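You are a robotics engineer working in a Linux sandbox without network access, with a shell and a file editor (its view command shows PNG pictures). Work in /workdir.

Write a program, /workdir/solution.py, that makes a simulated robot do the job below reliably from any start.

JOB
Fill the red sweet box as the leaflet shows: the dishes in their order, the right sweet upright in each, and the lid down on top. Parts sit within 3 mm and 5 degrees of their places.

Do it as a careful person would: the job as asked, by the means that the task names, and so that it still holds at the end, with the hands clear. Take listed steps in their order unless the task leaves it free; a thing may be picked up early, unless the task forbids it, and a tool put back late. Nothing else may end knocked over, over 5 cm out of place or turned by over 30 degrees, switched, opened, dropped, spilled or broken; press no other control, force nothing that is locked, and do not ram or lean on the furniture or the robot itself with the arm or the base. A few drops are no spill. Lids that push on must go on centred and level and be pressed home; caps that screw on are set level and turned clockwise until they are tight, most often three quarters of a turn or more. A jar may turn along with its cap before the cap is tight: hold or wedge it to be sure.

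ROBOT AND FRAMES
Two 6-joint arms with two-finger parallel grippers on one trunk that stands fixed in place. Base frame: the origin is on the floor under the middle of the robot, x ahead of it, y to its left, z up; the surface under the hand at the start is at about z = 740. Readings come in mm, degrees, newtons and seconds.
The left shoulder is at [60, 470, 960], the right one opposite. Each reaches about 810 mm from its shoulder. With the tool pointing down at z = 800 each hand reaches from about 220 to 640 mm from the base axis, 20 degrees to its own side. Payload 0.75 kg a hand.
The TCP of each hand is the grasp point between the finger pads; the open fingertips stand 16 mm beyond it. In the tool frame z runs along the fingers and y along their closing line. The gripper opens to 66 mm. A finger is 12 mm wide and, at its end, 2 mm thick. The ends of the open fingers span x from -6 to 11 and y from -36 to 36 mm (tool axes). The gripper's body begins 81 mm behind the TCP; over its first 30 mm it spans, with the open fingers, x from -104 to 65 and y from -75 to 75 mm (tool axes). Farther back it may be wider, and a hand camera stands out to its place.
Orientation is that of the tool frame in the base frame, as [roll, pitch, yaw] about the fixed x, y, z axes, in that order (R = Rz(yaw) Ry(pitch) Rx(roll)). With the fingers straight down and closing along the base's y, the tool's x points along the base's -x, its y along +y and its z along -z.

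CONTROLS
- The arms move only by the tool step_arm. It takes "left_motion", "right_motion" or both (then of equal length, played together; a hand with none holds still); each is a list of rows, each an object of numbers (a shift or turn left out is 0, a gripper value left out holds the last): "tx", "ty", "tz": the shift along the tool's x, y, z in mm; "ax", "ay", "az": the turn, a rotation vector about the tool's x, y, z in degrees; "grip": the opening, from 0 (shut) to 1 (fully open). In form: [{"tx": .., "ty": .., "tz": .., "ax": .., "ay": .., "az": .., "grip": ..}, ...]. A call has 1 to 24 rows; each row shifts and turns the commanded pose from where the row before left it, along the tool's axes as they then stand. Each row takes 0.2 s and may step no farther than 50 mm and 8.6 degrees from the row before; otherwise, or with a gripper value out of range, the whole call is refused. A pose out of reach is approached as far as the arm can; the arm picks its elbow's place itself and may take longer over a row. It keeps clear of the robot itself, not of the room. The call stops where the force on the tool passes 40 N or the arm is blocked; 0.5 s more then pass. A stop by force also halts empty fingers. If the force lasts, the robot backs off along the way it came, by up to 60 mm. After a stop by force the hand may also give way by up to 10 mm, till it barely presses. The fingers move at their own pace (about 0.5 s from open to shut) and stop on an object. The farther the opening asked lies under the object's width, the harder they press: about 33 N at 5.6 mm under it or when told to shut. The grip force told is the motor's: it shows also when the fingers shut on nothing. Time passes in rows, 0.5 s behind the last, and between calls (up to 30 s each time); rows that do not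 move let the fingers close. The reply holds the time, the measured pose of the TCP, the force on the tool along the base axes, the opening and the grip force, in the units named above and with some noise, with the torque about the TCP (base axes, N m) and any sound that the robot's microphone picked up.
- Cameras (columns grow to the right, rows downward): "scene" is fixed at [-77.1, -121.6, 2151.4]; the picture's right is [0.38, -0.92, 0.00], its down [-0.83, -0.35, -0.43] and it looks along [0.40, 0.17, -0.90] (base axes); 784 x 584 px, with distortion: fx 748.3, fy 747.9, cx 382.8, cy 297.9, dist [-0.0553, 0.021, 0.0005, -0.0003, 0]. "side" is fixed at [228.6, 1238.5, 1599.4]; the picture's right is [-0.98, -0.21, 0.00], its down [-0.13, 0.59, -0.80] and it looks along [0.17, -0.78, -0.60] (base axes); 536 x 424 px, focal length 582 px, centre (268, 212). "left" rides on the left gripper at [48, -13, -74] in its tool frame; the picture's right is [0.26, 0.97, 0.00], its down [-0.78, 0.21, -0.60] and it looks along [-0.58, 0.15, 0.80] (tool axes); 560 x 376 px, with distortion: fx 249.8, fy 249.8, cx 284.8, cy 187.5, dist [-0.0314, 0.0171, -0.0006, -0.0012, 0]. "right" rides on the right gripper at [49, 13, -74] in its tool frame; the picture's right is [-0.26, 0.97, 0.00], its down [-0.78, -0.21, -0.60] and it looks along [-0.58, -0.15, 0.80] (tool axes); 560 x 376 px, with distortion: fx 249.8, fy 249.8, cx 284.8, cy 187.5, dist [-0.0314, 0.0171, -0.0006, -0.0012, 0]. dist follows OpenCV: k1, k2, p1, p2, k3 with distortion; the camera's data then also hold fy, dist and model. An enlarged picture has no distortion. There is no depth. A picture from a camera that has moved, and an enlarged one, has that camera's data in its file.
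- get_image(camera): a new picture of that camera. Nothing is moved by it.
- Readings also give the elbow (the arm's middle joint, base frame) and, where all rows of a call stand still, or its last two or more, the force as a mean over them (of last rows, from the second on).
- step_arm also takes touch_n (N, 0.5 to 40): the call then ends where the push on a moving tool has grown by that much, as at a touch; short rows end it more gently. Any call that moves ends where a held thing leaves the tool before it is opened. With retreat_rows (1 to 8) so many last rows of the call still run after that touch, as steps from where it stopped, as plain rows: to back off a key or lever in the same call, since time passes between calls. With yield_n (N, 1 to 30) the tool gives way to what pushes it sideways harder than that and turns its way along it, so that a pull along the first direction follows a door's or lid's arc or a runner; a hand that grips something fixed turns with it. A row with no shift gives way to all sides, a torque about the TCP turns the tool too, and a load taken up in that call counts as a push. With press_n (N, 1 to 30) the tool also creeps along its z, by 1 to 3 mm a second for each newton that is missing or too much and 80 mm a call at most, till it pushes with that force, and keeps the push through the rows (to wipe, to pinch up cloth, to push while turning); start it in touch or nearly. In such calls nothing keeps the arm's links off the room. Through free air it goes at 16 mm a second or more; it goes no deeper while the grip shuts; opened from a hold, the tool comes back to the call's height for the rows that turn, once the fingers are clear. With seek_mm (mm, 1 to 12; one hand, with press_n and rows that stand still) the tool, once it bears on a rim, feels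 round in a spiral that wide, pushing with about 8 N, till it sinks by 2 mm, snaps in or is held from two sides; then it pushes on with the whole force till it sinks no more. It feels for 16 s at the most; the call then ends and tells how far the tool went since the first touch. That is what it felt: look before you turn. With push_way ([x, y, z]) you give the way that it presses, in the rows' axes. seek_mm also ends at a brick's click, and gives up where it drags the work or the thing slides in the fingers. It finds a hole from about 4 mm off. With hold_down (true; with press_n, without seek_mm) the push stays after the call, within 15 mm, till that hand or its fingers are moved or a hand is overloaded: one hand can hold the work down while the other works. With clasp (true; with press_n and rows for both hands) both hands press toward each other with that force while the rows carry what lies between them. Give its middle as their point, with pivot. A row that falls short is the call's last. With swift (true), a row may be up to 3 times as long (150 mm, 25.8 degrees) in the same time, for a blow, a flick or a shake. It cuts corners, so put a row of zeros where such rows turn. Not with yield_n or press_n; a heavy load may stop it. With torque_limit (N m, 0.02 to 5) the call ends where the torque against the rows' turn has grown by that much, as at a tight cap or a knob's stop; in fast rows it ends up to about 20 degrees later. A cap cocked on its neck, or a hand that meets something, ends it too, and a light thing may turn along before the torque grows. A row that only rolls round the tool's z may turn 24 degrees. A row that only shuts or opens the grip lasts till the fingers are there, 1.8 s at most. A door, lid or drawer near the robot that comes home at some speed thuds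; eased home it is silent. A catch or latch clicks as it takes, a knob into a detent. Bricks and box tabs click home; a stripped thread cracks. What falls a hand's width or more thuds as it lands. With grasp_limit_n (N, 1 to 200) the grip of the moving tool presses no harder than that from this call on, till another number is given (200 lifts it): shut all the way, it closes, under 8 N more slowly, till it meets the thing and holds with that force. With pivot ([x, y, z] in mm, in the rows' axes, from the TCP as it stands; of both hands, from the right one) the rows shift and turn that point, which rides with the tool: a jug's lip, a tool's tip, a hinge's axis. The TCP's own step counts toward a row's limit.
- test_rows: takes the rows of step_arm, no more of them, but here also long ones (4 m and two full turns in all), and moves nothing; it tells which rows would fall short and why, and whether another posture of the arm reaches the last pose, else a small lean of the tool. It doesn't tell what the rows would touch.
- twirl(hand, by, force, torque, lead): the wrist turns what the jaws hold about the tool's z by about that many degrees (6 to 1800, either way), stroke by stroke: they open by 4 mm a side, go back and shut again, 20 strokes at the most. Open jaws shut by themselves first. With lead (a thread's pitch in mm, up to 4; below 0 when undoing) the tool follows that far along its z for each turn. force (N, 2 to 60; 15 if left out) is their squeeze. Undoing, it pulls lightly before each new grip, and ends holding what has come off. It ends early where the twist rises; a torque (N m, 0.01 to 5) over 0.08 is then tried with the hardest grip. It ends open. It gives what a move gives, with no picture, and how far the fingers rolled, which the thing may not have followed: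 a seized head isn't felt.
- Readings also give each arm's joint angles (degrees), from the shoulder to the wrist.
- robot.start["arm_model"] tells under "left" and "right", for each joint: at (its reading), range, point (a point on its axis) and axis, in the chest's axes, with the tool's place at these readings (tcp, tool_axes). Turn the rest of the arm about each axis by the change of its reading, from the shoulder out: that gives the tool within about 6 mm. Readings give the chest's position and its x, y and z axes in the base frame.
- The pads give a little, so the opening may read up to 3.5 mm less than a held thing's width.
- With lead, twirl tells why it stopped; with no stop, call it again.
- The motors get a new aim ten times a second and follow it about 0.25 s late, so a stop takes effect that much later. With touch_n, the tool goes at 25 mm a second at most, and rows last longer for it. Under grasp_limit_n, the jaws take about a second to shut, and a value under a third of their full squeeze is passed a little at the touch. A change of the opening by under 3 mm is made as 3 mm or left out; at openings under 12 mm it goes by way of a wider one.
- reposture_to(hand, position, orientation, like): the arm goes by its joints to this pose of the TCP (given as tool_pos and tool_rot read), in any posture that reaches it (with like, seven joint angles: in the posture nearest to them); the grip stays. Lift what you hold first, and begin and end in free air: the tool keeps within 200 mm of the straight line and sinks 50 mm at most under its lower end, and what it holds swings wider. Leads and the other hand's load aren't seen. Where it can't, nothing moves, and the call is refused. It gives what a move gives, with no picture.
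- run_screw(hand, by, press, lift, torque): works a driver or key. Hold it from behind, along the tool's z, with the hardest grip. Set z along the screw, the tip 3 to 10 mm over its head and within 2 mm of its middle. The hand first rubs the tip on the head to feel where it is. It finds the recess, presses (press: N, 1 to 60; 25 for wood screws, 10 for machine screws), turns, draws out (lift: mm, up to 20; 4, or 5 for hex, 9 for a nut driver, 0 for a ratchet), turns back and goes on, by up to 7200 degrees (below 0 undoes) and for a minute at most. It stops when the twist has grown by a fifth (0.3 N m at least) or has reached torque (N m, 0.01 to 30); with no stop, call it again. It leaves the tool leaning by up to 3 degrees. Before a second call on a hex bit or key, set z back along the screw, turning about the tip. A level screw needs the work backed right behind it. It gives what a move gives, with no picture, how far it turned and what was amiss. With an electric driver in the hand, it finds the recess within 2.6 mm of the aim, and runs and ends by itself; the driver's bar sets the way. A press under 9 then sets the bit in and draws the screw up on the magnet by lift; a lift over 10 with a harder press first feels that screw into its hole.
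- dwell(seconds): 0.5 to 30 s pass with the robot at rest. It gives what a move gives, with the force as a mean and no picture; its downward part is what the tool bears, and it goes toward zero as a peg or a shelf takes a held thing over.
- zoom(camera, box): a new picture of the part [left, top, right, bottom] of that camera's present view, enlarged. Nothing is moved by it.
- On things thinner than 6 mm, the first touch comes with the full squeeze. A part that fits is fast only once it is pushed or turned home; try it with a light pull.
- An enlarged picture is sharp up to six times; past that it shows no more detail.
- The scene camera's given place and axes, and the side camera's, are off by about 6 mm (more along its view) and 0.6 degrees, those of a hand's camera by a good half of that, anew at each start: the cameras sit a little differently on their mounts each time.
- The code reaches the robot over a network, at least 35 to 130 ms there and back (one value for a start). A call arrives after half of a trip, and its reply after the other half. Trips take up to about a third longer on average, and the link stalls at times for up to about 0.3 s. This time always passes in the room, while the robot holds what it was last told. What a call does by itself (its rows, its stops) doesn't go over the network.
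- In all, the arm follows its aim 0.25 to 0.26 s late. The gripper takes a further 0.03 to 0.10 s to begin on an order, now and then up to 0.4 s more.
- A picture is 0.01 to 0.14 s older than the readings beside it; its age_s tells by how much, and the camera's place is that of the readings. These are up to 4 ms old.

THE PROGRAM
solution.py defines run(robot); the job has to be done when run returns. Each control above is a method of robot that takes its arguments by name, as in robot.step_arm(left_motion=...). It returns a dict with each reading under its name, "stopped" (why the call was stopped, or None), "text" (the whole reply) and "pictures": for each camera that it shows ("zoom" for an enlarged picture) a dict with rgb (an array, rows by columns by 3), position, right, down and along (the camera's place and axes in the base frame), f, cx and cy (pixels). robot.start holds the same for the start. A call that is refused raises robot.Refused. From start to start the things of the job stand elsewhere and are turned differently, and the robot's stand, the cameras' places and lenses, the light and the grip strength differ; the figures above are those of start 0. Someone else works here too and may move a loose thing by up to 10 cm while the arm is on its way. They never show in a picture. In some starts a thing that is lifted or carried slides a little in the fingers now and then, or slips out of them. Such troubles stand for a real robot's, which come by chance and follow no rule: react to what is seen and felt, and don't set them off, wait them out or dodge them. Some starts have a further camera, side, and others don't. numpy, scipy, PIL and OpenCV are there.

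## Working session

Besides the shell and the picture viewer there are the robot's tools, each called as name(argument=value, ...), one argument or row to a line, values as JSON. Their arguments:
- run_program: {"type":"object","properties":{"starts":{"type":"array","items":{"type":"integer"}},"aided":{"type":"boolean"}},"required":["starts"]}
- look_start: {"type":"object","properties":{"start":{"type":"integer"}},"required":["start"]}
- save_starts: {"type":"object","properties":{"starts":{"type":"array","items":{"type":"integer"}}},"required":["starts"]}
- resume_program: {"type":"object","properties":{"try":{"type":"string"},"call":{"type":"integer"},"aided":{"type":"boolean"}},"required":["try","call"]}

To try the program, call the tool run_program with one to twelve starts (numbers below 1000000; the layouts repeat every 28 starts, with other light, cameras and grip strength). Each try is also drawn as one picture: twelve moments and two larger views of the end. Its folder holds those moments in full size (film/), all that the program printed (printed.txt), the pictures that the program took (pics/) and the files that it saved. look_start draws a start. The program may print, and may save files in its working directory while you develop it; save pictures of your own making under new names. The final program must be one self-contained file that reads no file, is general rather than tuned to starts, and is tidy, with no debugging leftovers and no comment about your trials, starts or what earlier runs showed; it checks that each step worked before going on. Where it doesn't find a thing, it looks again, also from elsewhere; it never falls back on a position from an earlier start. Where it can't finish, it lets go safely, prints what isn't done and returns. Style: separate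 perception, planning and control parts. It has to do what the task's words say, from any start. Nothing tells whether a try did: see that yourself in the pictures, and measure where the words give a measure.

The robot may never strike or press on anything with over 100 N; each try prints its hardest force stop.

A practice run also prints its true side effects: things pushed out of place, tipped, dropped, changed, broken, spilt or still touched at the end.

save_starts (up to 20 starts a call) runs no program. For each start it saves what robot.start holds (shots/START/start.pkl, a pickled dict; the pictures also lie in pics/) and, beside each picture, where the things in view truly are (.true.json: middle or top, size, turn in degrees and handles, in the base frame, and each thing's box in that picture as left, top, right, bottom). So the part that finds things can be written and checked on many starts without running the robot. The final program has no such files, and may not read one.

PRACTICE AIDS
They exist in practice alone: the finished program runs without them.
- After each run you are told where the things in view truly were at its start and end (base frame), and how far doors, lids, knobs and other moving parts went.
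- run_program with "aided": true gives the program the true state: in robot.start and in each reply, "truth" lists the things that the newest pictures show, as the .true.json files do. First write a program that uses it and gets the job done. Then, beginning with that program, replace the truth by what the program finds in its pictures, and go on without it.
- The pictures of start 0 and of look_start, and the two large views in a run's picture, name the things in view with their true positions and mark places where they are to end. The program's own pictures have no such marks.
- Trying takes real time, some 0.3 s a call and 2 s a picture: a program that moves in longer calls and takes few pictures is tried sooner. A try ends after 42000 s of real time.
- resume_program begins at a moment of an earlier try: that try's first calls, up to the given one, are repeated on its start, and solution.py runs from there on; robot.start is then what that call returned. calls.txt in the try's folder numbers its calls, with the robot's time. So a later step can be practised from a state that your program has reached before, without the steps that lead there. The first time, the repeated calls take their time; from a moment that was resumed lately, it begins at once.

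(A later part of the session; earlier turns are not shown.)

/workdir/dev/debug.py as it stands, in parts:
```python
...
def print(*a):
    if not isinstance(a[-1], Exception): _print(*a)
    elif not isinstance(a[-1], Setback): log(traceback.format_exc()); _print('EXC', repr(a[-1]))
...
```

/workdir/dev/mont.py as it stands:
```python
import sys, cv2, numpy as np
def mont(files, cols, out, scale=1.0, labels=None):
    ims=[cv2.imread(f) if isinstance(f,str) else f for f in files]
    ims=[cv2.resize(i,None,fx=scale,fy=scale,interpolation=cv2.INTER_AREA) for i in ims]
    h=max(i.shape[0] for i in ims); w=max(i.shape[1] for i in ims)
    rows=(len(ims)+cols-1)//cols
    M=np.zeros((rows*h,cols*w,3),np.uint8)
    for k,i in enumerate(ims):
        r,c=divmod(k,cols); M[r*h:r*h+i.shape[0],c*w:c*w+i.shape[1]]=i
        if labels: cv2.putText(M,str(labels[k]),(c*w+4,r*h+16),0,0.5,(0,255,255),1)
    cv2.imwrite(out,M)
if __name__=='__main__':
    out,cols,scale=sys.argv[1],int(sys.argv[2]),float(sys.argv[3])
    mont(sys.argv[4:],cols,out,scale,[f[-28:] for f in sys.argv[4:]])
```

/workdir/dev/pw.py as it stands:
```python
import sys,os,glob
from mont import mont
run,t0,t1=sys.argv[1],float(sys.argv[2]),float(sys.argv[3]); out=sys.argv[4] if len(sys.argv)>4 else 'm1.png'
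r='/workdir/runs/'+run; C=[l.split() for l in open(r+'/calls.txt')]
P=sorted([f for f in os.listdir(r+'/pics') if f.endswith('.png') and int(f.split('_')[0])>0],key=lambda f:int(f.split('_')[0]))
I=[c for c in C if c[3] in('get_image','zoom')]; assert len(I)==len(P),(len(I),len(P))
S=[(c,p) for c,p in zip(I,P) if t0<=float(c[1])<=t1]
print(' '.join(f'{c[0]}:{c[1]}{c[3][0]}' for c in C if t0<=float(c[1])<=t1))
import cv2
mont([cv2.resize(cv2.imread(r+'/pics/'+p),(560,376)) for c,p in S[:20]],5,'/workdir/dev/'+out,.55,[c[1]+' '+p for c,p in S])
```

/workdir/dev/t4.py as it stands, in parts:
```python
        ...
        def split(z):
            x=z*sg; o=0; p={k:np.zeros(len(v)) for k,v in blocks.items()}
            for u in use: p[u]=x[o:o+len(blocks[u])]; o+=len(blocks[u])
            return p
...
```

View /workdir/runs/027_start840015/film.png

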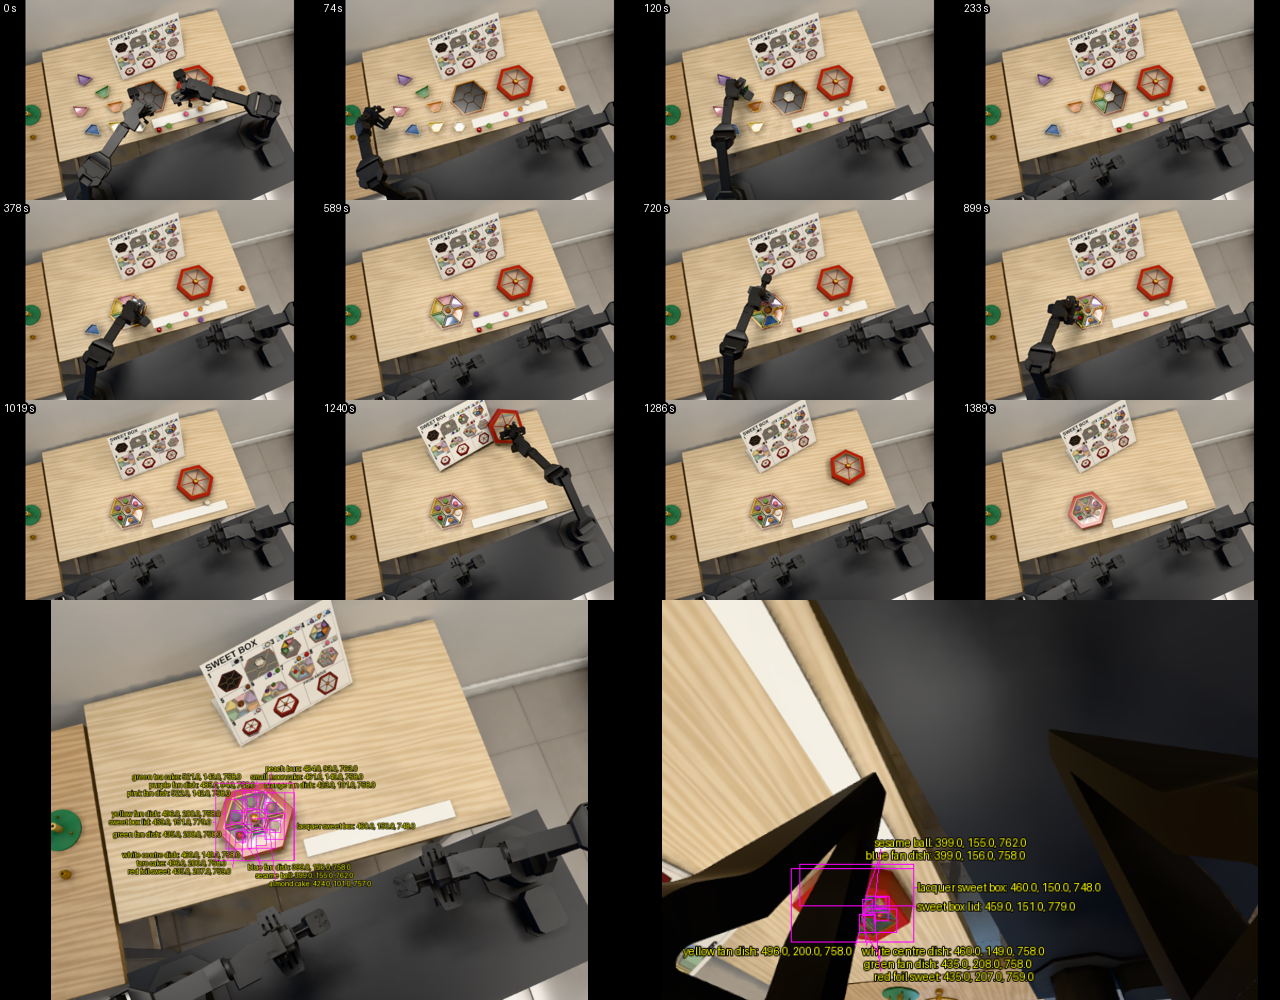

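```bash
cd /workdir; sed -n 2040,2559p solution.py
```

```text
        """Goes straight to a pose of the tool."""
        start, twist = self.tool, twist_between(self.tool, tool)
        shares = np.linspace(0, 1, 2 + int(norm(twist[:3]) / 25))[1:]
        path = [self.world.joints_within_reach(self.hand, twisted(start, twist * share))
                for share in shares]
        if np.abs(path[-1] - self.world.joints(self.hand)).max() > 90:
            raise Setback(f"the {self.hand} wrist is at the end of its range")
        self.follow(path, pace, opening, learn)

    def miss(self, tool):
        twist = twist_between(self.tool, tool)
        return max(norm(twist[:3] * (1, 1, 0.5)), norm(twist[3:]))

    def is_held_up(self, tool):
        """Whether the hand has come to bear on something above this pose."""
        return self.tool[2, 3] > tool[2, 3] + 1.8 and self.readings[self.hand + "_ft_force"][2] > 3.5

    def settle(self, tool, tolerance, opening=None):
        """Goes to a pose, and again till the readings agree. Gives the height by which the hand
        is held up, if it gets no farther on a second descent."""
        bumped = False
        for _ in range(5):
            if self.miss(tool) < tolerance and opening is None:
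                break
            self.line(tool, opening=opening)
            opening, excess = None, self.tool[2, 3] - tool[2, 3]
            if self.is_held_up(tool):
                if bumped:
                    return excess
                bumped = True
                self.line(shifted(tool, UP * (excess + 3)))
        return 0.0


# ======================================================================================
# Control: picking, placing and sliding, each checked by the hand's camera
# ======================================================================================

PARKED = {hand: backward(pose(heading(angle) * 280 + UP * 40, about(2, angle) @ DOWNWARD))
          for hand, angle in zip(HANDS, (-82, 82))}
ASIDE = {"left": 5.0, "right": 12.0}
LOOKING_HEIGHT = 52.0


def backed_off(tool, distance):
    return tool @ pose((0, 0, -distance))


class Skills:
    def __init__(self, robot):
        self.world = World()
        self.world.read(robot.start)
        self.eyes = Eyes(robot, self.world)
        self.planner = Planner(self.world)
        self.arms = {hand: Arm(robot, self.world, hand) for hand in HANDS}

    def park(self, hands=HANDS[::-1]):
        for hand in hands:
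            if np.abs(self.world.joints(hand) - PARKED[hand]).max() > 6:
                self.arms[hand].follow(self.planner.path(hand, PARKED[hand]), 40)

    def travel(self, hand, tool, opening=None):
        self.park([other for other in HANDS if other != hand])
        joints = np.clip(self.world.joints_within_reach(hand, tool), *JOINT_STOPS)
        pace = 28 if self.world.children(hand) else 40
        self.arms[hand].follow(self.planner.path(hand, joints), pace, opening)

    def survey(self):
        """Looks the table over from above. A hand that holds something stays over the table."""
        self.park([hand for hand in HANDS if not self.world.children(hand)])
        wanted = list(SHAPES)
        for hand in HANDS:
            if self.world.children(hand):
                self.arms[hand].follow(self.planner.path(hand, np.r_[ASIDE[hand], self.world.joints(hand)[1:]]), 28)
                wanted = ["box"]
        self.eyes.survey(wanted)

    def tour(self, name):
        """Looks for a thing with the hands' cameras, piece by piece of the table."""
        for area in patches(3, 6):
            spot = np.array([area[:2].mean(), area[2:].mean(), TABLE_Z])
            hand = HANDS[int(spot[1] < 0)]
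            if name not in self.world.things and not self.world.children(hand):
                self.travel(hand, self.viewpoint(hand, spot, 0, 0, 190), FULL_OPENING)
                self.eyes.discover([name], [(self.eyes.look(hand), area)])

    def viewpoint(self, hand, spot, roll, tilt, distance):
        outward = (spot - SHOULDER[hand]) * (1, 1, 0)
        angle = np.degrees(np.arctan2(outward[1], outward[0])) + roll
        return grip_at(spot, angle, tilt, 0) @ pose((0.25 * distance, 0, -distance))

    def calibrate(self, hand):
        """Learns the arm's errors and its camera's colour cast from views in varied postures."""
        spots = sorted((self.world.place(name)[:3, 3] for name in self.world.children(None)
                        if name in ("box", "lid") + FANS),
                       key=lambda spot: abs(norm((spot - SHOULDER[hand])[:2]) - 520))
        spots = [spot for spot in spots[:3] if norm((spot - SHOULDER[hand])[:2]) < 700] or spots[:1]
        postures = ((0, 0), (-70, 0), (-130, 30), (70, 0), (130, 30))
        for (roll, tilt), spot in zip(postures, itertools.cycle(spots)):
            self.travel(hand, self.viewpoint(hand, spot, roll, tilt, 150), FULL_OPENING)
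            if roll in (0, 70):
                self.eyes.look_at_fingers(hand)
            self.eyes.look(hand).note_wood()

    def require(self, hand, name):
        if not self.eyes.look(hand, name).seen(name) and not self.eyes.look_closely(hand, name).seen(name):
            self.world.forget(name)
            raise Setback(f"{name} is not where it was")

    def view(self, hand, name, roll, distance):
        """Holds the hand's camera over a thing and studies its picture."""
        spot = self.world.whereabouts(name)[:3, 3] + UP * SHAPES[name].top
        self.travel(hand, self.viewpoint(hand, spot, roll, abs(roll) / 8, distance), FULL_OPENING)
        return self.eyes.look(hand, name)

    def go_round(self, name):
        """Views a thing from several sides, till three views agree. Tells whether its edges were
        found, and gives the planes that graze its colour."""
        world, hand, guess = self.world, self.planner.nearer_hand(name), self.world.whereabouts(name)
        axes, merits, planes = np.vstack([guess[:3, 2], sphere_points(150)]), [], []
        if name in world.things:
            world.loosen(name, (1, 1, 6, 0, 0, 0))
        for roll in np.array((-100, 0, 100, 40, -40, -120)) * np.copysign(1, world.joints(hand)[5]):
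            shot = self.view(hand, name, roll, 55 + 1.3 * SHAPES[name].radius + 30 * (name not in world.things))
            if name not in SWEETS:
                planes += shot.grazing_planes(name, guess)
            if shot.scores.get(name, 0) < 0.6 and shot.hunt(name, guess):
                merits = []
            if name in world.things:
                shot = self.eyes.look_closely(hand, name)
                merits += [name in SWEETS and shot.axis_merits(name, axes)] if shot.proves(name) else []
            if len(merits) == 3:
                break
        if name in SWEETS and len(merits) > 1:
            world.note_axis(name, axes, sum(merits))
        return len(merits) > 1, np.array(planes)

    def examine(self, name):
        """Makes sure of how a thing lies: by its edges, or else by the outline of its colour."""
        world, spot = self.world, self.world.whereabouts(name)[:3, 3]
        for _ in range(2):
            found, planes = self.go_round(name)
            if not found:
                place, share = match_planes(SHAPES[name], planes) if len(planes) > 70 else (None, 0)
                if share < 0.6:
                    break
                world.perch(name, place, (2, 2, 3, 3, 3, 3))
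                found = share > 0.82
            if found:
                return world.doubted.discard(name)
        world.forget(name)
        world.mirages.append((name, spot))
        raise Setback(f"{name} is not where it was")

    def reach_for(self, move):
        """Brings the open fingers round the thing."""
        world, arm, name = self.world, self.arms[move.hand], move.name
        planned = world.place(name) @ move.grip
        top = apply(world.place(name), SHAPES[name].faces)[..., 2].max() + 1
        if world.parents[name] == "box":
            top = max(top, TABLE_Z + BOX_FLOOR + FAN_DISH.top)
        above = (top + 9 - apply(planned, (0, 0, 16))[2]) / -planned[2, 2]
        self.travel(move.hand, backed_off(planned, above + 45), FULL_OPENING)
        for distance, opening in ((above, self.planner.approach_opening(name)), (0, None)):
            self.require(move.hand, name)
            tool = world.place(name) @ move.grip
            if norm(twist_between(planned, tool)) > 14:
                raise Setback(f"{name} has moved")
            if not distance:
                arm.settle(backed_off(tool, above), 2.5)
            arm.settle(backed_off(tool, distance), 4.0 if distance else 1.2, opening)
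        if arm.miss(tool) > 4.2 or arm.tool[2, 3] > tool[2, 3] + 3.5:
            world.nudge(name, 4)
            raise Setback(f"the fingers do not get round {name}")

    def pick(self, move):
        world, arm, name = self.world, self.arms[move.hand], move.name
        self.reach_for(move)
        arm.grip(0, grasp_limit_n=handling(name).force)
        if not self.is_gripped(move.hand, name):
            opening = arm.opening
            arm.grip(self.planner.approach_opening(name), grasp_limit_n=FULL_GRIP)
            world.nudge(name, 4)
            raise Setback(f"the fingers shut to {opening} mm on {name}")
        stray = twist_between(pose(), world.place(name, move.hand) @ move.grip) * (1, 0, 1, 0, 1, 0)
        world.hold(name, move.hand, twisted(pose(), stray) @ inverse(skewed(move.grip, -move.skew)))

    def is_gripped(self, hand, name):
        width = handling(name).width
        return max(width - 8, 1.0) < self.arms[hand].opening < width + 3

    def check_hold(self, hand, name, *landmarks):
        """Sees how the thing sits in the fingers, and that the landmarks are in their places."""
        if not self.is_gripped(hand, name):
            raise Setback(f"{name} has slipped out of the fingers")
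        self.world.nudge(name, 0.5)
        shot = self.eyes.look(hand, name, *landmarks)
        for landmark in landmarks:
            if landmark in shot.scores and not shot.seen(landmark):
                self.world.forget(landmark)
                raise Setback(f"{landmark} is not where it was")
        if name not in SWEETS and not shot.seen(name):
            self.world.nudge(name, 6)
            shot.study(name, alone=True)

    def place(self, hand, name, goal):
        """Carries the held thing to the goal and sets it down there."""
        world, arm, how = self.world, self.arms[hand], handling(name)
        far = goal.parent is None or norm((self.planner.pose_of(goal) - world.place(name))[:3, 3]) > 8
        if far:
            foot = apply(world.place(name), SHAPES[name].surface)[:, 2].min() - TABLE_Z
            arm.line(shifted(arm.tool, UP * max(25, LOOKING_HEIGHT - foot)))
        self.check_hold(hand, name)
        landing = self.landing(hand, name, goal)

        def tool(height):
            return shifted(self.planner.pose_of(landing), UP * height) @ world.place(hand, name)

        if far:
            self.travel(hand, tool(LOOKING_HEIGHT))
            world.nudge("box", 0.5)
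            self.check_hold(hand, name, *["box"] * bool(goal.parent))
            landing = self.landing(hand, name, goal, arm.tool)
            arm.settle(tool(LOOKING_HEIGHT - 15), 3.0)
        for _ in range(3):
            for _ in range(4 if goal.parent else 0):
                excess = arm.settle(tool(how.hover), how.tolerance)
                if excess and name in SWEETS:
                    landing = landing._replace(local=shifted(landing.local, UP * (excess + 2)))
                self.check_hold(hand, name)
                if not excess and arm.miss(tool(how.hover)) < how.tolerance + 1:
                    break
            arm.settle(tool(how.hover), how.tolerance if goal.parent else 3.0)
            if not how.hover:
                break
            arm.line(tool(0), pace=5, learn=False)
            self.check_hold(hand, name)
            if goal.parent is None or arm.tool[2, 3] - tool(0)[2, 3] < 3:
                break
        may_tip = tilt_of(world.place(name)) > 20 or (goal.parent and name in SWEETS)
        self.let_go(hand, name)
        self.require(hand, name)
        if may_tip or not self.eyes.look_closely(hand, name).proves(name):
            self.examine(name)
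        world.doubted.discard(name)

    def landing(self, hand, name, goal, near=None):
        landing = self.planner.landing(hand, name, goal, near)
        if landing is None:
            raise Setback(f"{name} cannot be set down as it is held")
        return landing

    def let_go(self, hand, name):
        world, arm = self.world, self.arms[hand]
        world.settle(name, world.place(name), 2.0)
        opening = max(handling(name).release, arm.opening + 4)
        arm.grip(opening, grasp_limit_n=FULL_GRIP)
        if arm.opening < opening - 1:  # the fingers are jammed in a dish, and would lift it
            arm.grip(min(arm.opening - 1, opening - 3.1), grasp_limit_n=handling(name).force)
        for other in ("box", DISH_OF.get(name)):
            if world.parents[name] == "box" and other in world.things:
                world.loosen(other, (0.5, 0.5, 0, 0, 0, 0.4))
        self.withdraw(hand)

    def withdraw(self, hand):
        """Lifts the fingers out and opens them. A dish that hangs on them is put back."""
        arm = self.arms[hand]
        start = arm.tool
        for _ in range(3):
            arm.line(shifted(start, UP * 30))
            arm.grip(FULL_OPENING)
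            if arm.opening > FULL_OPENING - 4:
                break
            arm.settle(shifted(start, UP * 3), 1.5)
            arm.grip(max(arm.opening - 5, 0), grasp_limit_n=SOFT_GRIP)
        arm.line(backed_off(arm.tool, 40))

    def tip_over(self, name):
        """Pushes a dish that stands on a wall over onto its bottom."""
        hand, place = self.planner.nearer_hand(name), self.world.place(name)
        rim = apply(place, SHAPES[name].outline.corners(z=SHAPES[name].top))
        top = rim[rim[:, 2] > rim[:, 2].max() - 12].mean(0)
        tool = self.viewpoint(hand, top + unit(rim.mean(0) - top) * 12, 0, -10, 0)
        way = -unit(place[:3, 2] * (1, 1, 0))
        self.travel(hand, shifted(tool, UP * 45 - way * 25), 0)
        self.arms[hand].settle(shifted(tool, -way * 25), 2.0)
        self.world.forget(name)
        self.arms[hand].line(shifted(tool, way * 28), pace=6, learn=False)
        self.withdraw(hand)

    def draw_lid(self):
        """Draws the lid nearer, with the shut fingertips pressed on its top."""
        hand = self.planner.nearer_hand("lid")
        arm, place = self.arms[hand], self.world.place("lid")
        shift = self.planner.clear_shift("lid", hand, LID_REACH)[0]
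        tool = self.viewpoint(hand, place[:3, 3] + unit(shift) * 68 + UP * SHAPES["lid"].top, 0, -36, 0)
        self.travel(hand, shifted(tool, UP * 45), 0)
        arm.settle(shifted(tool, UP * 4), 2.0)
        self.world.settle("lid", shifted(place, shift), 8.0)
        for way in (0, shift):
            arm.line(shifted(tool, way - UP * 12), pace=6, learn=False)
        self.withdraw(hand)

    def slide_box(self, move, shift):
        world, arm = self.world, self.arms[move.hand]
        self.reach_for(move)
        arm.grip(0, grasp_limit_n=FULL_GRIP)
        start = arm.tool
        try:
            arm.line(shifted(start, shift + UP), pace=8, learn=False)
        finally:
            arm.grip(handling(move.name).release)
            slid = shifted(world.place("box"), (arm.tool[:3, 3] - start[:3, 3]) * (1, 1, 0))
            world.put("box", None, slid, (5, 5, 0.15, 0.1, 0.1, 3))
        self.withdraw(move.hand)
        self.require(move.hand, "box")


# ======================================================================================
# The job
# ======================================================================================

MOST_TRIES = 14
FAILED_FITS = (ValueError, LookupError, ArithmeticError, cv2.error)  # where a picture shows too little


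class Job(Skills):
    def __init__(self, robot):
        super().__init__(robot)
        self.tries, self.placings = collections.Counter(), collections.Counter()
        self.accepted = set()
        self.audited, self.setbacks = False, 0

    def first_slot(self):
        """The green dish's slot: where it sits, or else that on the near left."""
        for slot in range(6) if "green" in self.world.children("box") else ():
            if norm(twist_between(slot_pose(slot), self.world.place("green", "box"))) < 10:
                return slot
        return round((yaw_of(self.world.place("box")) - 30) / 60)

    def goal(self, name):
        if name in SWEETS:
            dish = DISH_OF[name]
            spot = self.goal(dish).local[:3, 3]
            if dish in self.world.things:
                spot[:2] += np.clip(self.world.place(dish, "box")[:2, 3] - spot[:2], -1, 1) / 2
            return Goal("box", pose(spot + UP * (DISH_FLOOR + SHAPES[name].waist)))
        if name in FANS:
            return Goal("box", slot_pose(self.first_slot() + FANS.index(name)))
        return Goal("box", pose(UP * (BOX_FLANGE if name == "lid" else BOX_FLOOR)))

    def offset(self, name):
        place = inverse(self.goal(name).local) @ self.world.place(name, "box")
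        return np.r_[place[:3, 3], tilt_of(place), wrap(yaw_of(place), SHAPES[name].symmetry or 1e-6)]

    def is_done(self, name):
        if name not in self.world.children("box") or name in self.world.doubted:
            return False
        x, y, z, tilt, yaw = self.offset(name)
        if name in SWEETS:
            slack = min(1.7 + 0.2 * self.placings[name] + 0.4 * (name in self.accepted), 2.6)
            return np.hypot(x, y) < slack and z < 4 and tilt < 15
        return np.hypot(x, y) < 2.4 and z < 1.8 and tilt < 3 and abs(yaw) < 4

    def accept(self, name):
        """Notes that a thing is in its place, where a dish can only sit flat between the ribs."""
        self.accepted.add(name)
        if name not in SWEETS:
            place = self.world.place(name, "box")
            seat = pose(self.goal(name).local[:3, 3], about(2, yaw_of(place) - self.offset(name)[4]))
            self.world.pin(name, seat, (0.6, 0.6, 0.1, 0.1, 0.1, 0.8))

    def find(self, name):
        """Looks from above, then close to where the thing was last, then all over the table."""
        near = [functools.partial(self.examine, name)] * (name in self.world.last_seen and name in STEPS)
        for look in (self.survey, *near, self.survey, functools.partial(self.tour, name)):
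            if name not in self.world.things:
                self.attempt(look)
        if name not in self.world.things:
            self.world.elusive.add(name)
            raise Setback(f"{name} is nowhere to be seen")

    def look_round(self):
        """Makes sure of where all things are."""
        self.park()
        if not self.eyes.all_in_place():
            self.survey()
        for name in ("box",) + STEPS[::-1]:
            if name not in self.world.elusive:
                self.find(name)

    def audit(self):
        """Looks the filled box over, and drops from mind whatever does not show in its place."""
        unseen = set(DISHES + SWEETS)
        for roll in (0, -100, 100):
            if unseen:
                shot = self.view(self.planner.nearer_hand("box"), "box", roll, 170)
                unseen = {name for name in unseen if not shot.proves(name)}
        for name in sorted(unseen):
            self.examine(name)
        self.audited = self.undone() == ["lid"]

    def unload(self, hand, name, wanted):
        """Sets down what the hand still holds: in its place if that is wanted and within reach."""
        goals = itertools.chain([self.goal(name)] if wanted else [], self.planner.stopovers(name, [hand], 6))
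        for goal in goals:
            if self.planner.landing(hand, name, goal):
                return self.place(hand, name, goal)
        raise Setback(f"there is no place for {name}")

    def draw_box(self):
        shift, gain = self.planner.box_shift()
        excess = self.planner.span("left", self.world.place("box")) - EASY_REACH
        if excess > 30 and gain > min(WORTHWHILE_SLIDE, excess - 20):
            move = self.planner.box_handle(shift)
            if move.name:
                self.slide_box(move, shift)

    def choose_move(self, name):
        if name in SWEETS and tilt_of(self.world.place(name)) > TOPPLED:
            return self.planner.righting_move(name)
        move = self.planner.next_move(name, self.goal(name))
        if move.cost > 9:
            move = min(move, self.planner.unblocking_move(), key=lambda choice: choice.cost)
        if move.cost > 9:
            clearing = self.planner.clearing_move(name, self.goal(name), move.cost - 1)
            move = clearing if clearing.name else move
        return move

    def step(self, name):
        """Makes one move that brings this thing nearer to its place."""
        self.recover()
        self.find("box")
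        for hand in HANDS:
            for held in self.world.children(hand):
                return self.unload(hand, held, held == name and self.setbacks < 3)
        if name not in self.world.children("box") or self.setbacks:
            self.look_round()
        self.find(name)
        if name == "lid" and not self.audited:
            self.audit()
        if name in self.world.doubted or self.setbacks > 1:
            self.examine(name)
        if self.undone()[:1] != [name]:
            return
        if name in DISHES and tilt_of(self.world.place(name)) > ON_EDGE:
            return self.tip_over(name)
        if name != "lid":
            self.draw_box()
        move = self.choose_move(name)
        if name == "lid" and move.cost > 12 and self.planner.remoteness(name) > LID_REACH + 40:
            return self.draw_lid()
        if move.name is None:
            raise Setback(f"there is no way to move {name}")
        self.pick(move)
        self.placings[name] += bool(move.goal.parent)
        self.place(move.hand, move.name, move.goal)

    def attempt(self, action):
        """Whether an action went through. Poses low down at which it failed are avoided after."""
        try:
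            action()
            return True
        except (Setback, self.eyes.robot.Refused, *FAILED_FITS) as setback:
            print("Setback:", setback)
            self.planner.mishaps += [arm.tool for arm in self.arms.values() if arm.tool[2, 3] < TABLE_Z + 70]
            return False

    def recover(self):
        """Finds out whether the hands still hold what they held, and lifts them clear."""
        for hand, arm in self.arms.items():
            rise = TABLE_Z + 85 - arm.tool[2, 3]
            for name in self.world.children(hand):
                arm.grip(0, grasp_limit_n=handling(name).force)
                if not self.is_gripped(hand, name):
                    self.world.forget(name)
                    rise = max(rise, 0) + 40
            if rise > 15 and arm.opening > 10 and not self.world.children(hand):
                arm.grip(arm.opening - 3.5, grasp_limit_n=SOFT_GRIP)
                self.withdraw(hand)
            elif rise > 15:
                arm.line(shifted(arm.tool, UP * rise))

    def undone(self):
        steps = ("lid",) if self.audited else STEPS
        done = [name for name in steps if self.is_done(name)]
        self.accepted &= set(done)
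        for name in done:
            if name not in self.accepted:
                self.accept(name)
        return [name for name in steps if name not in done]

    def prepare(self):
        self.find("box")
        for hand in HANDS[::-1]:
            self.calibrate(hand)

    def finish(self):
        """Sets down what is still held, and takes the hands clear."""
        self.recover()
        for hand in HANDS:
            for held in self.world.children(hand):
                self.unload(hand, held, False)
        self.park()

    def insist(self, action):
        return any(self.attempt(action) for _ in range(3))

    def do(self):
        ready = self.insist(self.prepare)
        while ready and self.undone() and self.tries[self.undone()[0]] < MOST_TRIES:
            name = self.undone()[0]
            self.tries[name] += 1
            self.setbacks = 0 if self.attempt(functools.partial(self.step, name)) else self.setbacks + 1
        self.insist(self.finish)
        print("Not in place: " + ", ".join(self.undone()) if self.undone() else "The box is filled and shut.")


def run(robot):
    Job(robot).do()
```

```bash
cd /workdir/dev; python pw.py 027_start840015 1130 1260 m1.png
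```

```text
731:1132.6s 732:1132.7g 733:1134.3s 734:1136.0s 735:1136.9s 736:1137.7s 737:1138.5s 738:1139.3s 739:1139.4g 740:1140.5s 741:1141.3s 742:1142.2s 743:1143.1s 744:1144.0s 745:1144.1g 746:1145.2s 747:1146.0s 748:1146.9s 749:1147.0g 750:1148.2s 751:1149.0s 752:1149.8s 753:1150.6s 754:1151.4s 755:1152.4s 756:1154.0s 757:1155.1s 758:1156.9s 759:1157.0g 760:1162.7s 761:1163.9s 762:1168.6s 763:1168.7g 764:1170.1z 765:1174.5s 766:1174.6g 767:1176.0z 768:1180.3s 769:1180.4g 770:1181.7z 771:1185.4s 772:1185.5g 773:1185.9z 774:1188.9s 775:1189.0g 776:1192.9s 777:1196.2s 778:1196.3g 779:1198.2s 780:1198.4g 781:1200.3s 782:1201.1s 783:1202.6s 784:1204.6s 785:1204.7g 786:1210.3s 787:1211.1s 788:1211.2g 789:1212.4s 790:1217.9s 791:1219.2s 792:1220.7s 793:1220.8g 794:1221.4z 795:1221.5z 796:1221.6z 797:1221.7z 798:1221.8z 799:1222.0z 800:1222.1z 801:1222.2z 802:1222.3z 803:1222.4z 804:1222.5z 805:1222.7z 806:1222.8z 807:1222.9z 808:1223.0z 809:1225.0s 810:1225.1g 811:1230.8s 812:1232.1s 813:1232.2g 814:1233.2s 815:1238.6s 816:1240.3s 817:1240.4g 818:1241.2z 819:1241.4z 820:1241.5z 821:1241.6z 822:1241.8z 823:1241.9z 824:1242.0z 825:1242.2z 826:1242.3z 827:1242.4z 828:1242.5z 829:1242.7z 830:1242.8z 831:1242.9z 832:1243.0z 833:1245.1s 834:1245.2g 835:1251.0s 836:1252.5s 837:1252.6g 838:1253.7s 839:1259.2s
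```

```bash
cd /workdir/dev; sed -n 786,900p ../runs/027_start840015/calls.txt | awk '{printf "%s:%s%s ", $1,$2,substr($4,1,1)}'; echo; cat > pg.py <<'E'
import sys,os,cv2
from mont import mont
run,t0,t1=sys.argv[1],float(sys.argv[2]),float(sys.argv[3]); out=sys.argv[4] if len(sys.argv)>4 else 'm1.png'
r='/workdir/runs/'+run; C=[l.split() for l in open(r+'/calls.txt')]
P=sorted([f for f in os.listdir(r+'/pics') if f.endswith('.png') and int(f.split('_')[0])>0],key=lambda f:int(f.split('_')[0]))
I=[c for c in C if c[3] in('get_image','zoom')]
S=[(c,p) for c,p in zip(I,P) if t0<=float(c[1])<=t1 and c[3]=='get_image']
print([(c[0],p) for c,p in S])
mont([cv2.resize(cv2.imread(r+'/pics/'+p),(560,376)) for c,p in S[:16]],4,'/workdir/dev/'+out,.75,[c[1]+' '+p for c,p in S])
E
python pg.py 027_start840015 1160 1290 m1.png
```

```text
786:1210.3s 787:1211.1s 788:1211.2g 789:1212.4s 790:1217.9s 791:1219.2s 792:1220.7s 793:1220.8g 794:1221.4z 795:1221.5z 796:1221.6z 797:1221.7z 798:1221.8z 799:1222.0z 800:1222.1z 801:1222.2z 802:1222.3z 803:1222.4z 804:1222.5z 805:1222.7z 806:1222.8z 807:1222.9z 808:1223.0z 809:1225.0s 810:1225.1g 811:1230.8s 812:1232.1s 813:1232.2g 814:1233.2s 815:1238.6s 816:1240.3s 817:1240.4g 818:1241.2z 819:1241.4z 820:1241.5z 821:1241.6z 822:1241.8z 823:1241.9z 824:1242.0z 825:1242.2z 826:1242.3z 827:1242.4z 828:1242.5z 829:1242.7z 830:1242.8z 831:1242.9z 832:1243.0z 833:1245.1s 834:1245.2g 835:1251.0s 836:1252.5s 837:1252.6g 838:1253.7s 839:1259.2s 840:1260.8s 841:1260.9g 842:1261.7z 843:1261.8z 844:1261.9z 845:1262.0z 846:1262.1z 847:1262.2z 848:1262.4z 849:1262.5z 850:1262.7z 851:1262.8z 852:1263.0z 853:1263.1z 854:1263.2z 855:1263.3z 856:1263.5z 857:1265.5s 858:1265.6g 859:1270.1s 860:1270.2g 861:1272.0s 862:1273.7s 863:1275.3s 864:1275.4g 865:1276.5s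 866:1278.1s 867:1279.1s 868:1281.0s 869:1281.1g 870:1281.3g 871:1285.2s 872:1285.3g 873:1285.5z 874:1285.7z 875:1285.9g 876:1287.1z 877:1287.2z 878:1287.3z 879:1287.4z 880:1287.6z 881:1287.7z 882:1287.8z 883:1287.9z 884:1288.0z 885:1288.2z 886:1288.3z 887:1288.4z 888:1288.6z 889:1288.7z 890:1288.8z 891:1299.9g 892:1300.2z 893:1300.3z 894:1300.4z 895:1300.5z 896:1300.6z 897:1300.8z 898:1300.9z 899:1301.0z 900:1301.1z 
[('763', '808_left.png'), ('766', '811_left.png'), ('769', '814_left.png'), ('772', '817_scene.png'), ('775', '820_left.png'), ('778', '823_right.png'), ('780', '825_right.png'), ('785', '830_right.png'), ('788', '833_right.png'), ('793', '838_scene.png'), ('810', '855_right.png'), ('813', '858_right.png'), ('817', '862_scene.png'), ('834', '879_right.png'), ('837', '882_right.png'), ('841', '886_scene.png'), ('858', '903_right.png'), ('860', '905_right.png'), ('864', '909_right.png'), ('869', '914_right.png'), ('870', '915_right.png'), ('872', '917_scene.png'), ('875', '920_scene.png')]
```

View /workdir/dev/m1.png

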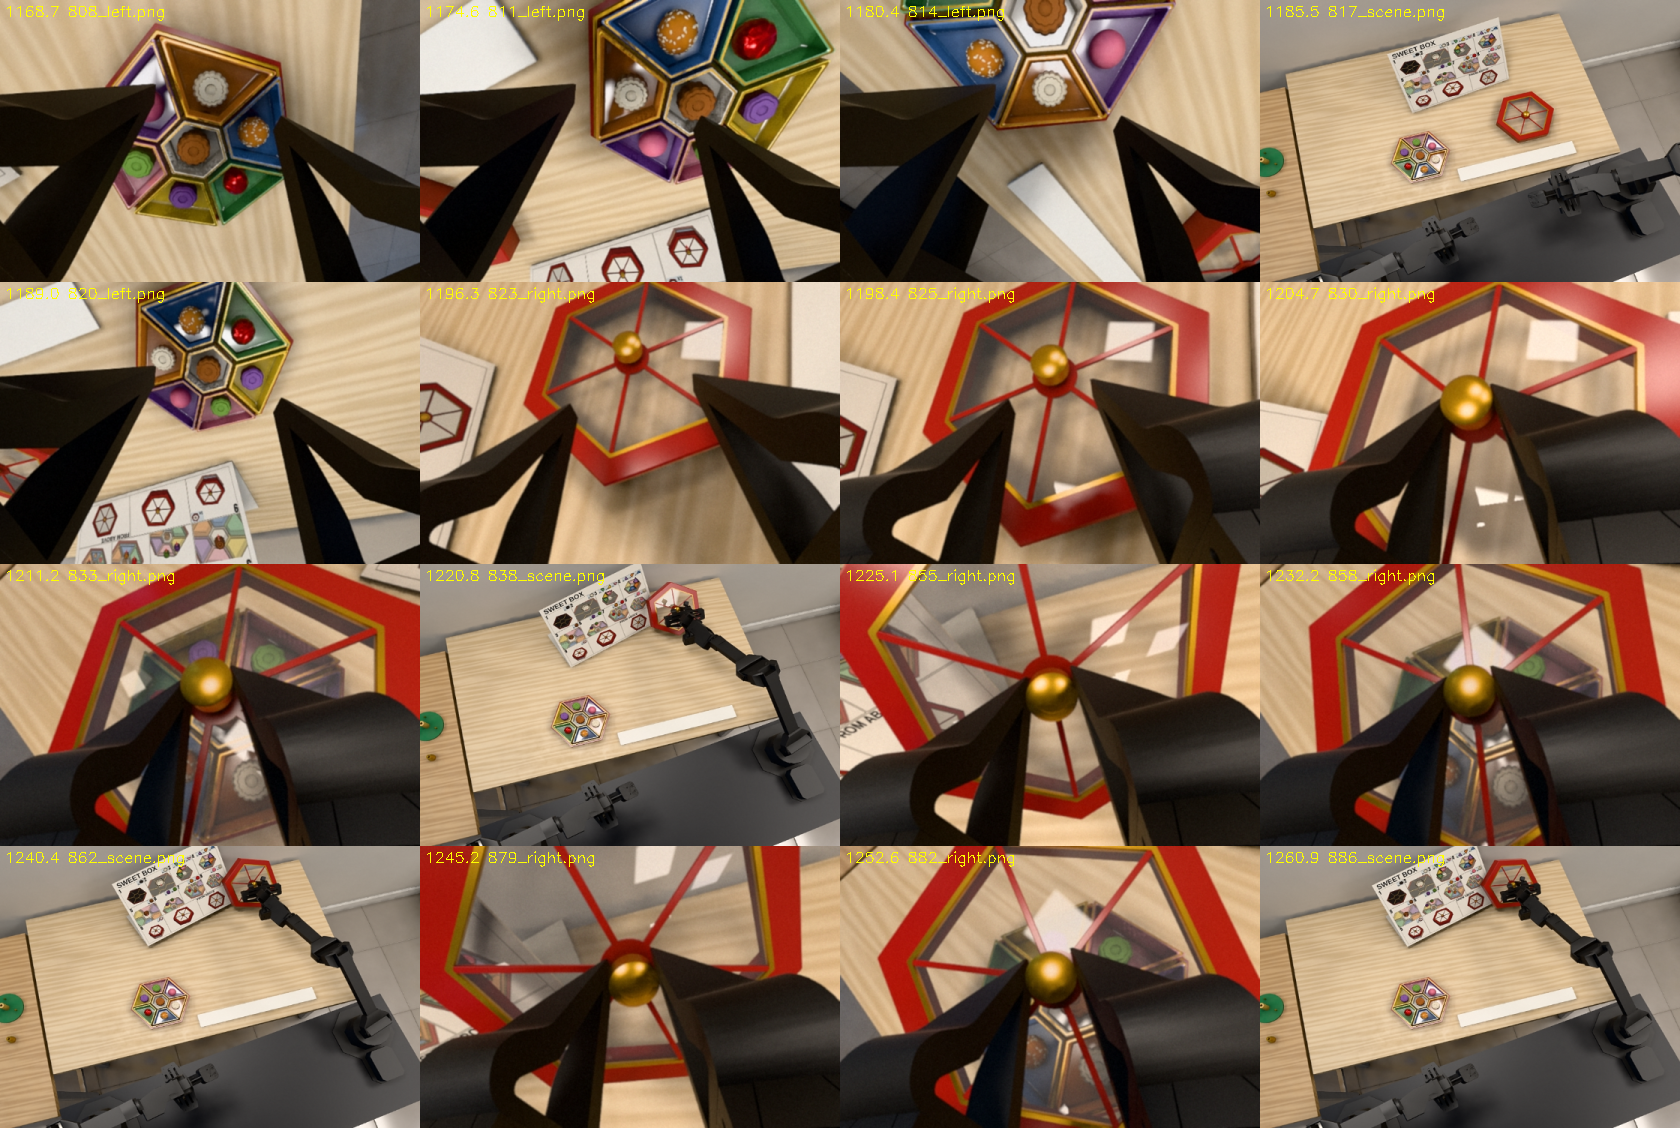

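```bash
cd /workdir; wc -l src/*; grep -n -i "leaflet" solution.py
```

```text
   125 src/a_geometry.py
   340 src/b_parts.py
    73 src/c_kinematics.py
   265 src/d_vision.py
   303 src/e_world.py
   442 src/f_eyes.py
   376 src/g_planning.py
   147 src/h_control.py
   284 src/i_skills.py
   204 src/j_job.py
  2559 total
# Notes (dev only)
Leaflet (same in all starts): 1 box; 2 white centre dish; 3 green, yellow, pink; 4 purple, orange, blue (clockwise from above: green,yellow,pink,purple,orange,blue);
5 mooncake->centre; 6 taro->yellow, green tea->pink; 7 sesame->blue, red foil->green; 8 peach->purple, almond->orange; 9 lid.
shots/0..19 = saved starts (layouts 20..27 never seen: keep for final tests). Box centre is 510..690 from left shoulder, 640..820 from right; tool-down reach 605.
Arm = ViperX/ALOHA2 (upper 300+60 offset, fore 300, wrist->TCP 200); dev/base.py has fk/ik + experiment helper X. Calls start from last COMMANDED pose.
Joint hysteresis (q-qcmd, deg): q1 +-.36, q2 .7+-.8, q3 -.25+-.55, q4..6 +-.25; decaying dither (8 rows) gives ~0.8mm sigma. runs/004_start0 has close-ups (*.png+*.pkl).
Keep prints short (run_program replies are long). Sim runs about real time.
1:"""Fills the sweet box as its leaflet shows: the seven dishes, their sweets, then the lid.
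129:# The parts of the kit and the leaflet's recipe
427:    "leaflet": Sheet(rectangle(3, 300, -210, 210), 1.0, lean=58.0),
1070:        if name == "leaflet" or gap < 2 and name not in ("box", "board"):
1128:    (("leaflet",), np.arange(-36, 37, 1.5), 4.0), (("lid",), range(0, 60, 3), 3.0),
1131:LARGE_THINGS = ("leaflet", "lid", "box", "board")
1283:        for name in sorted(places, key=lambda n: (n != "box", n in SWEETS, n in ("board", "leaflet"),
```

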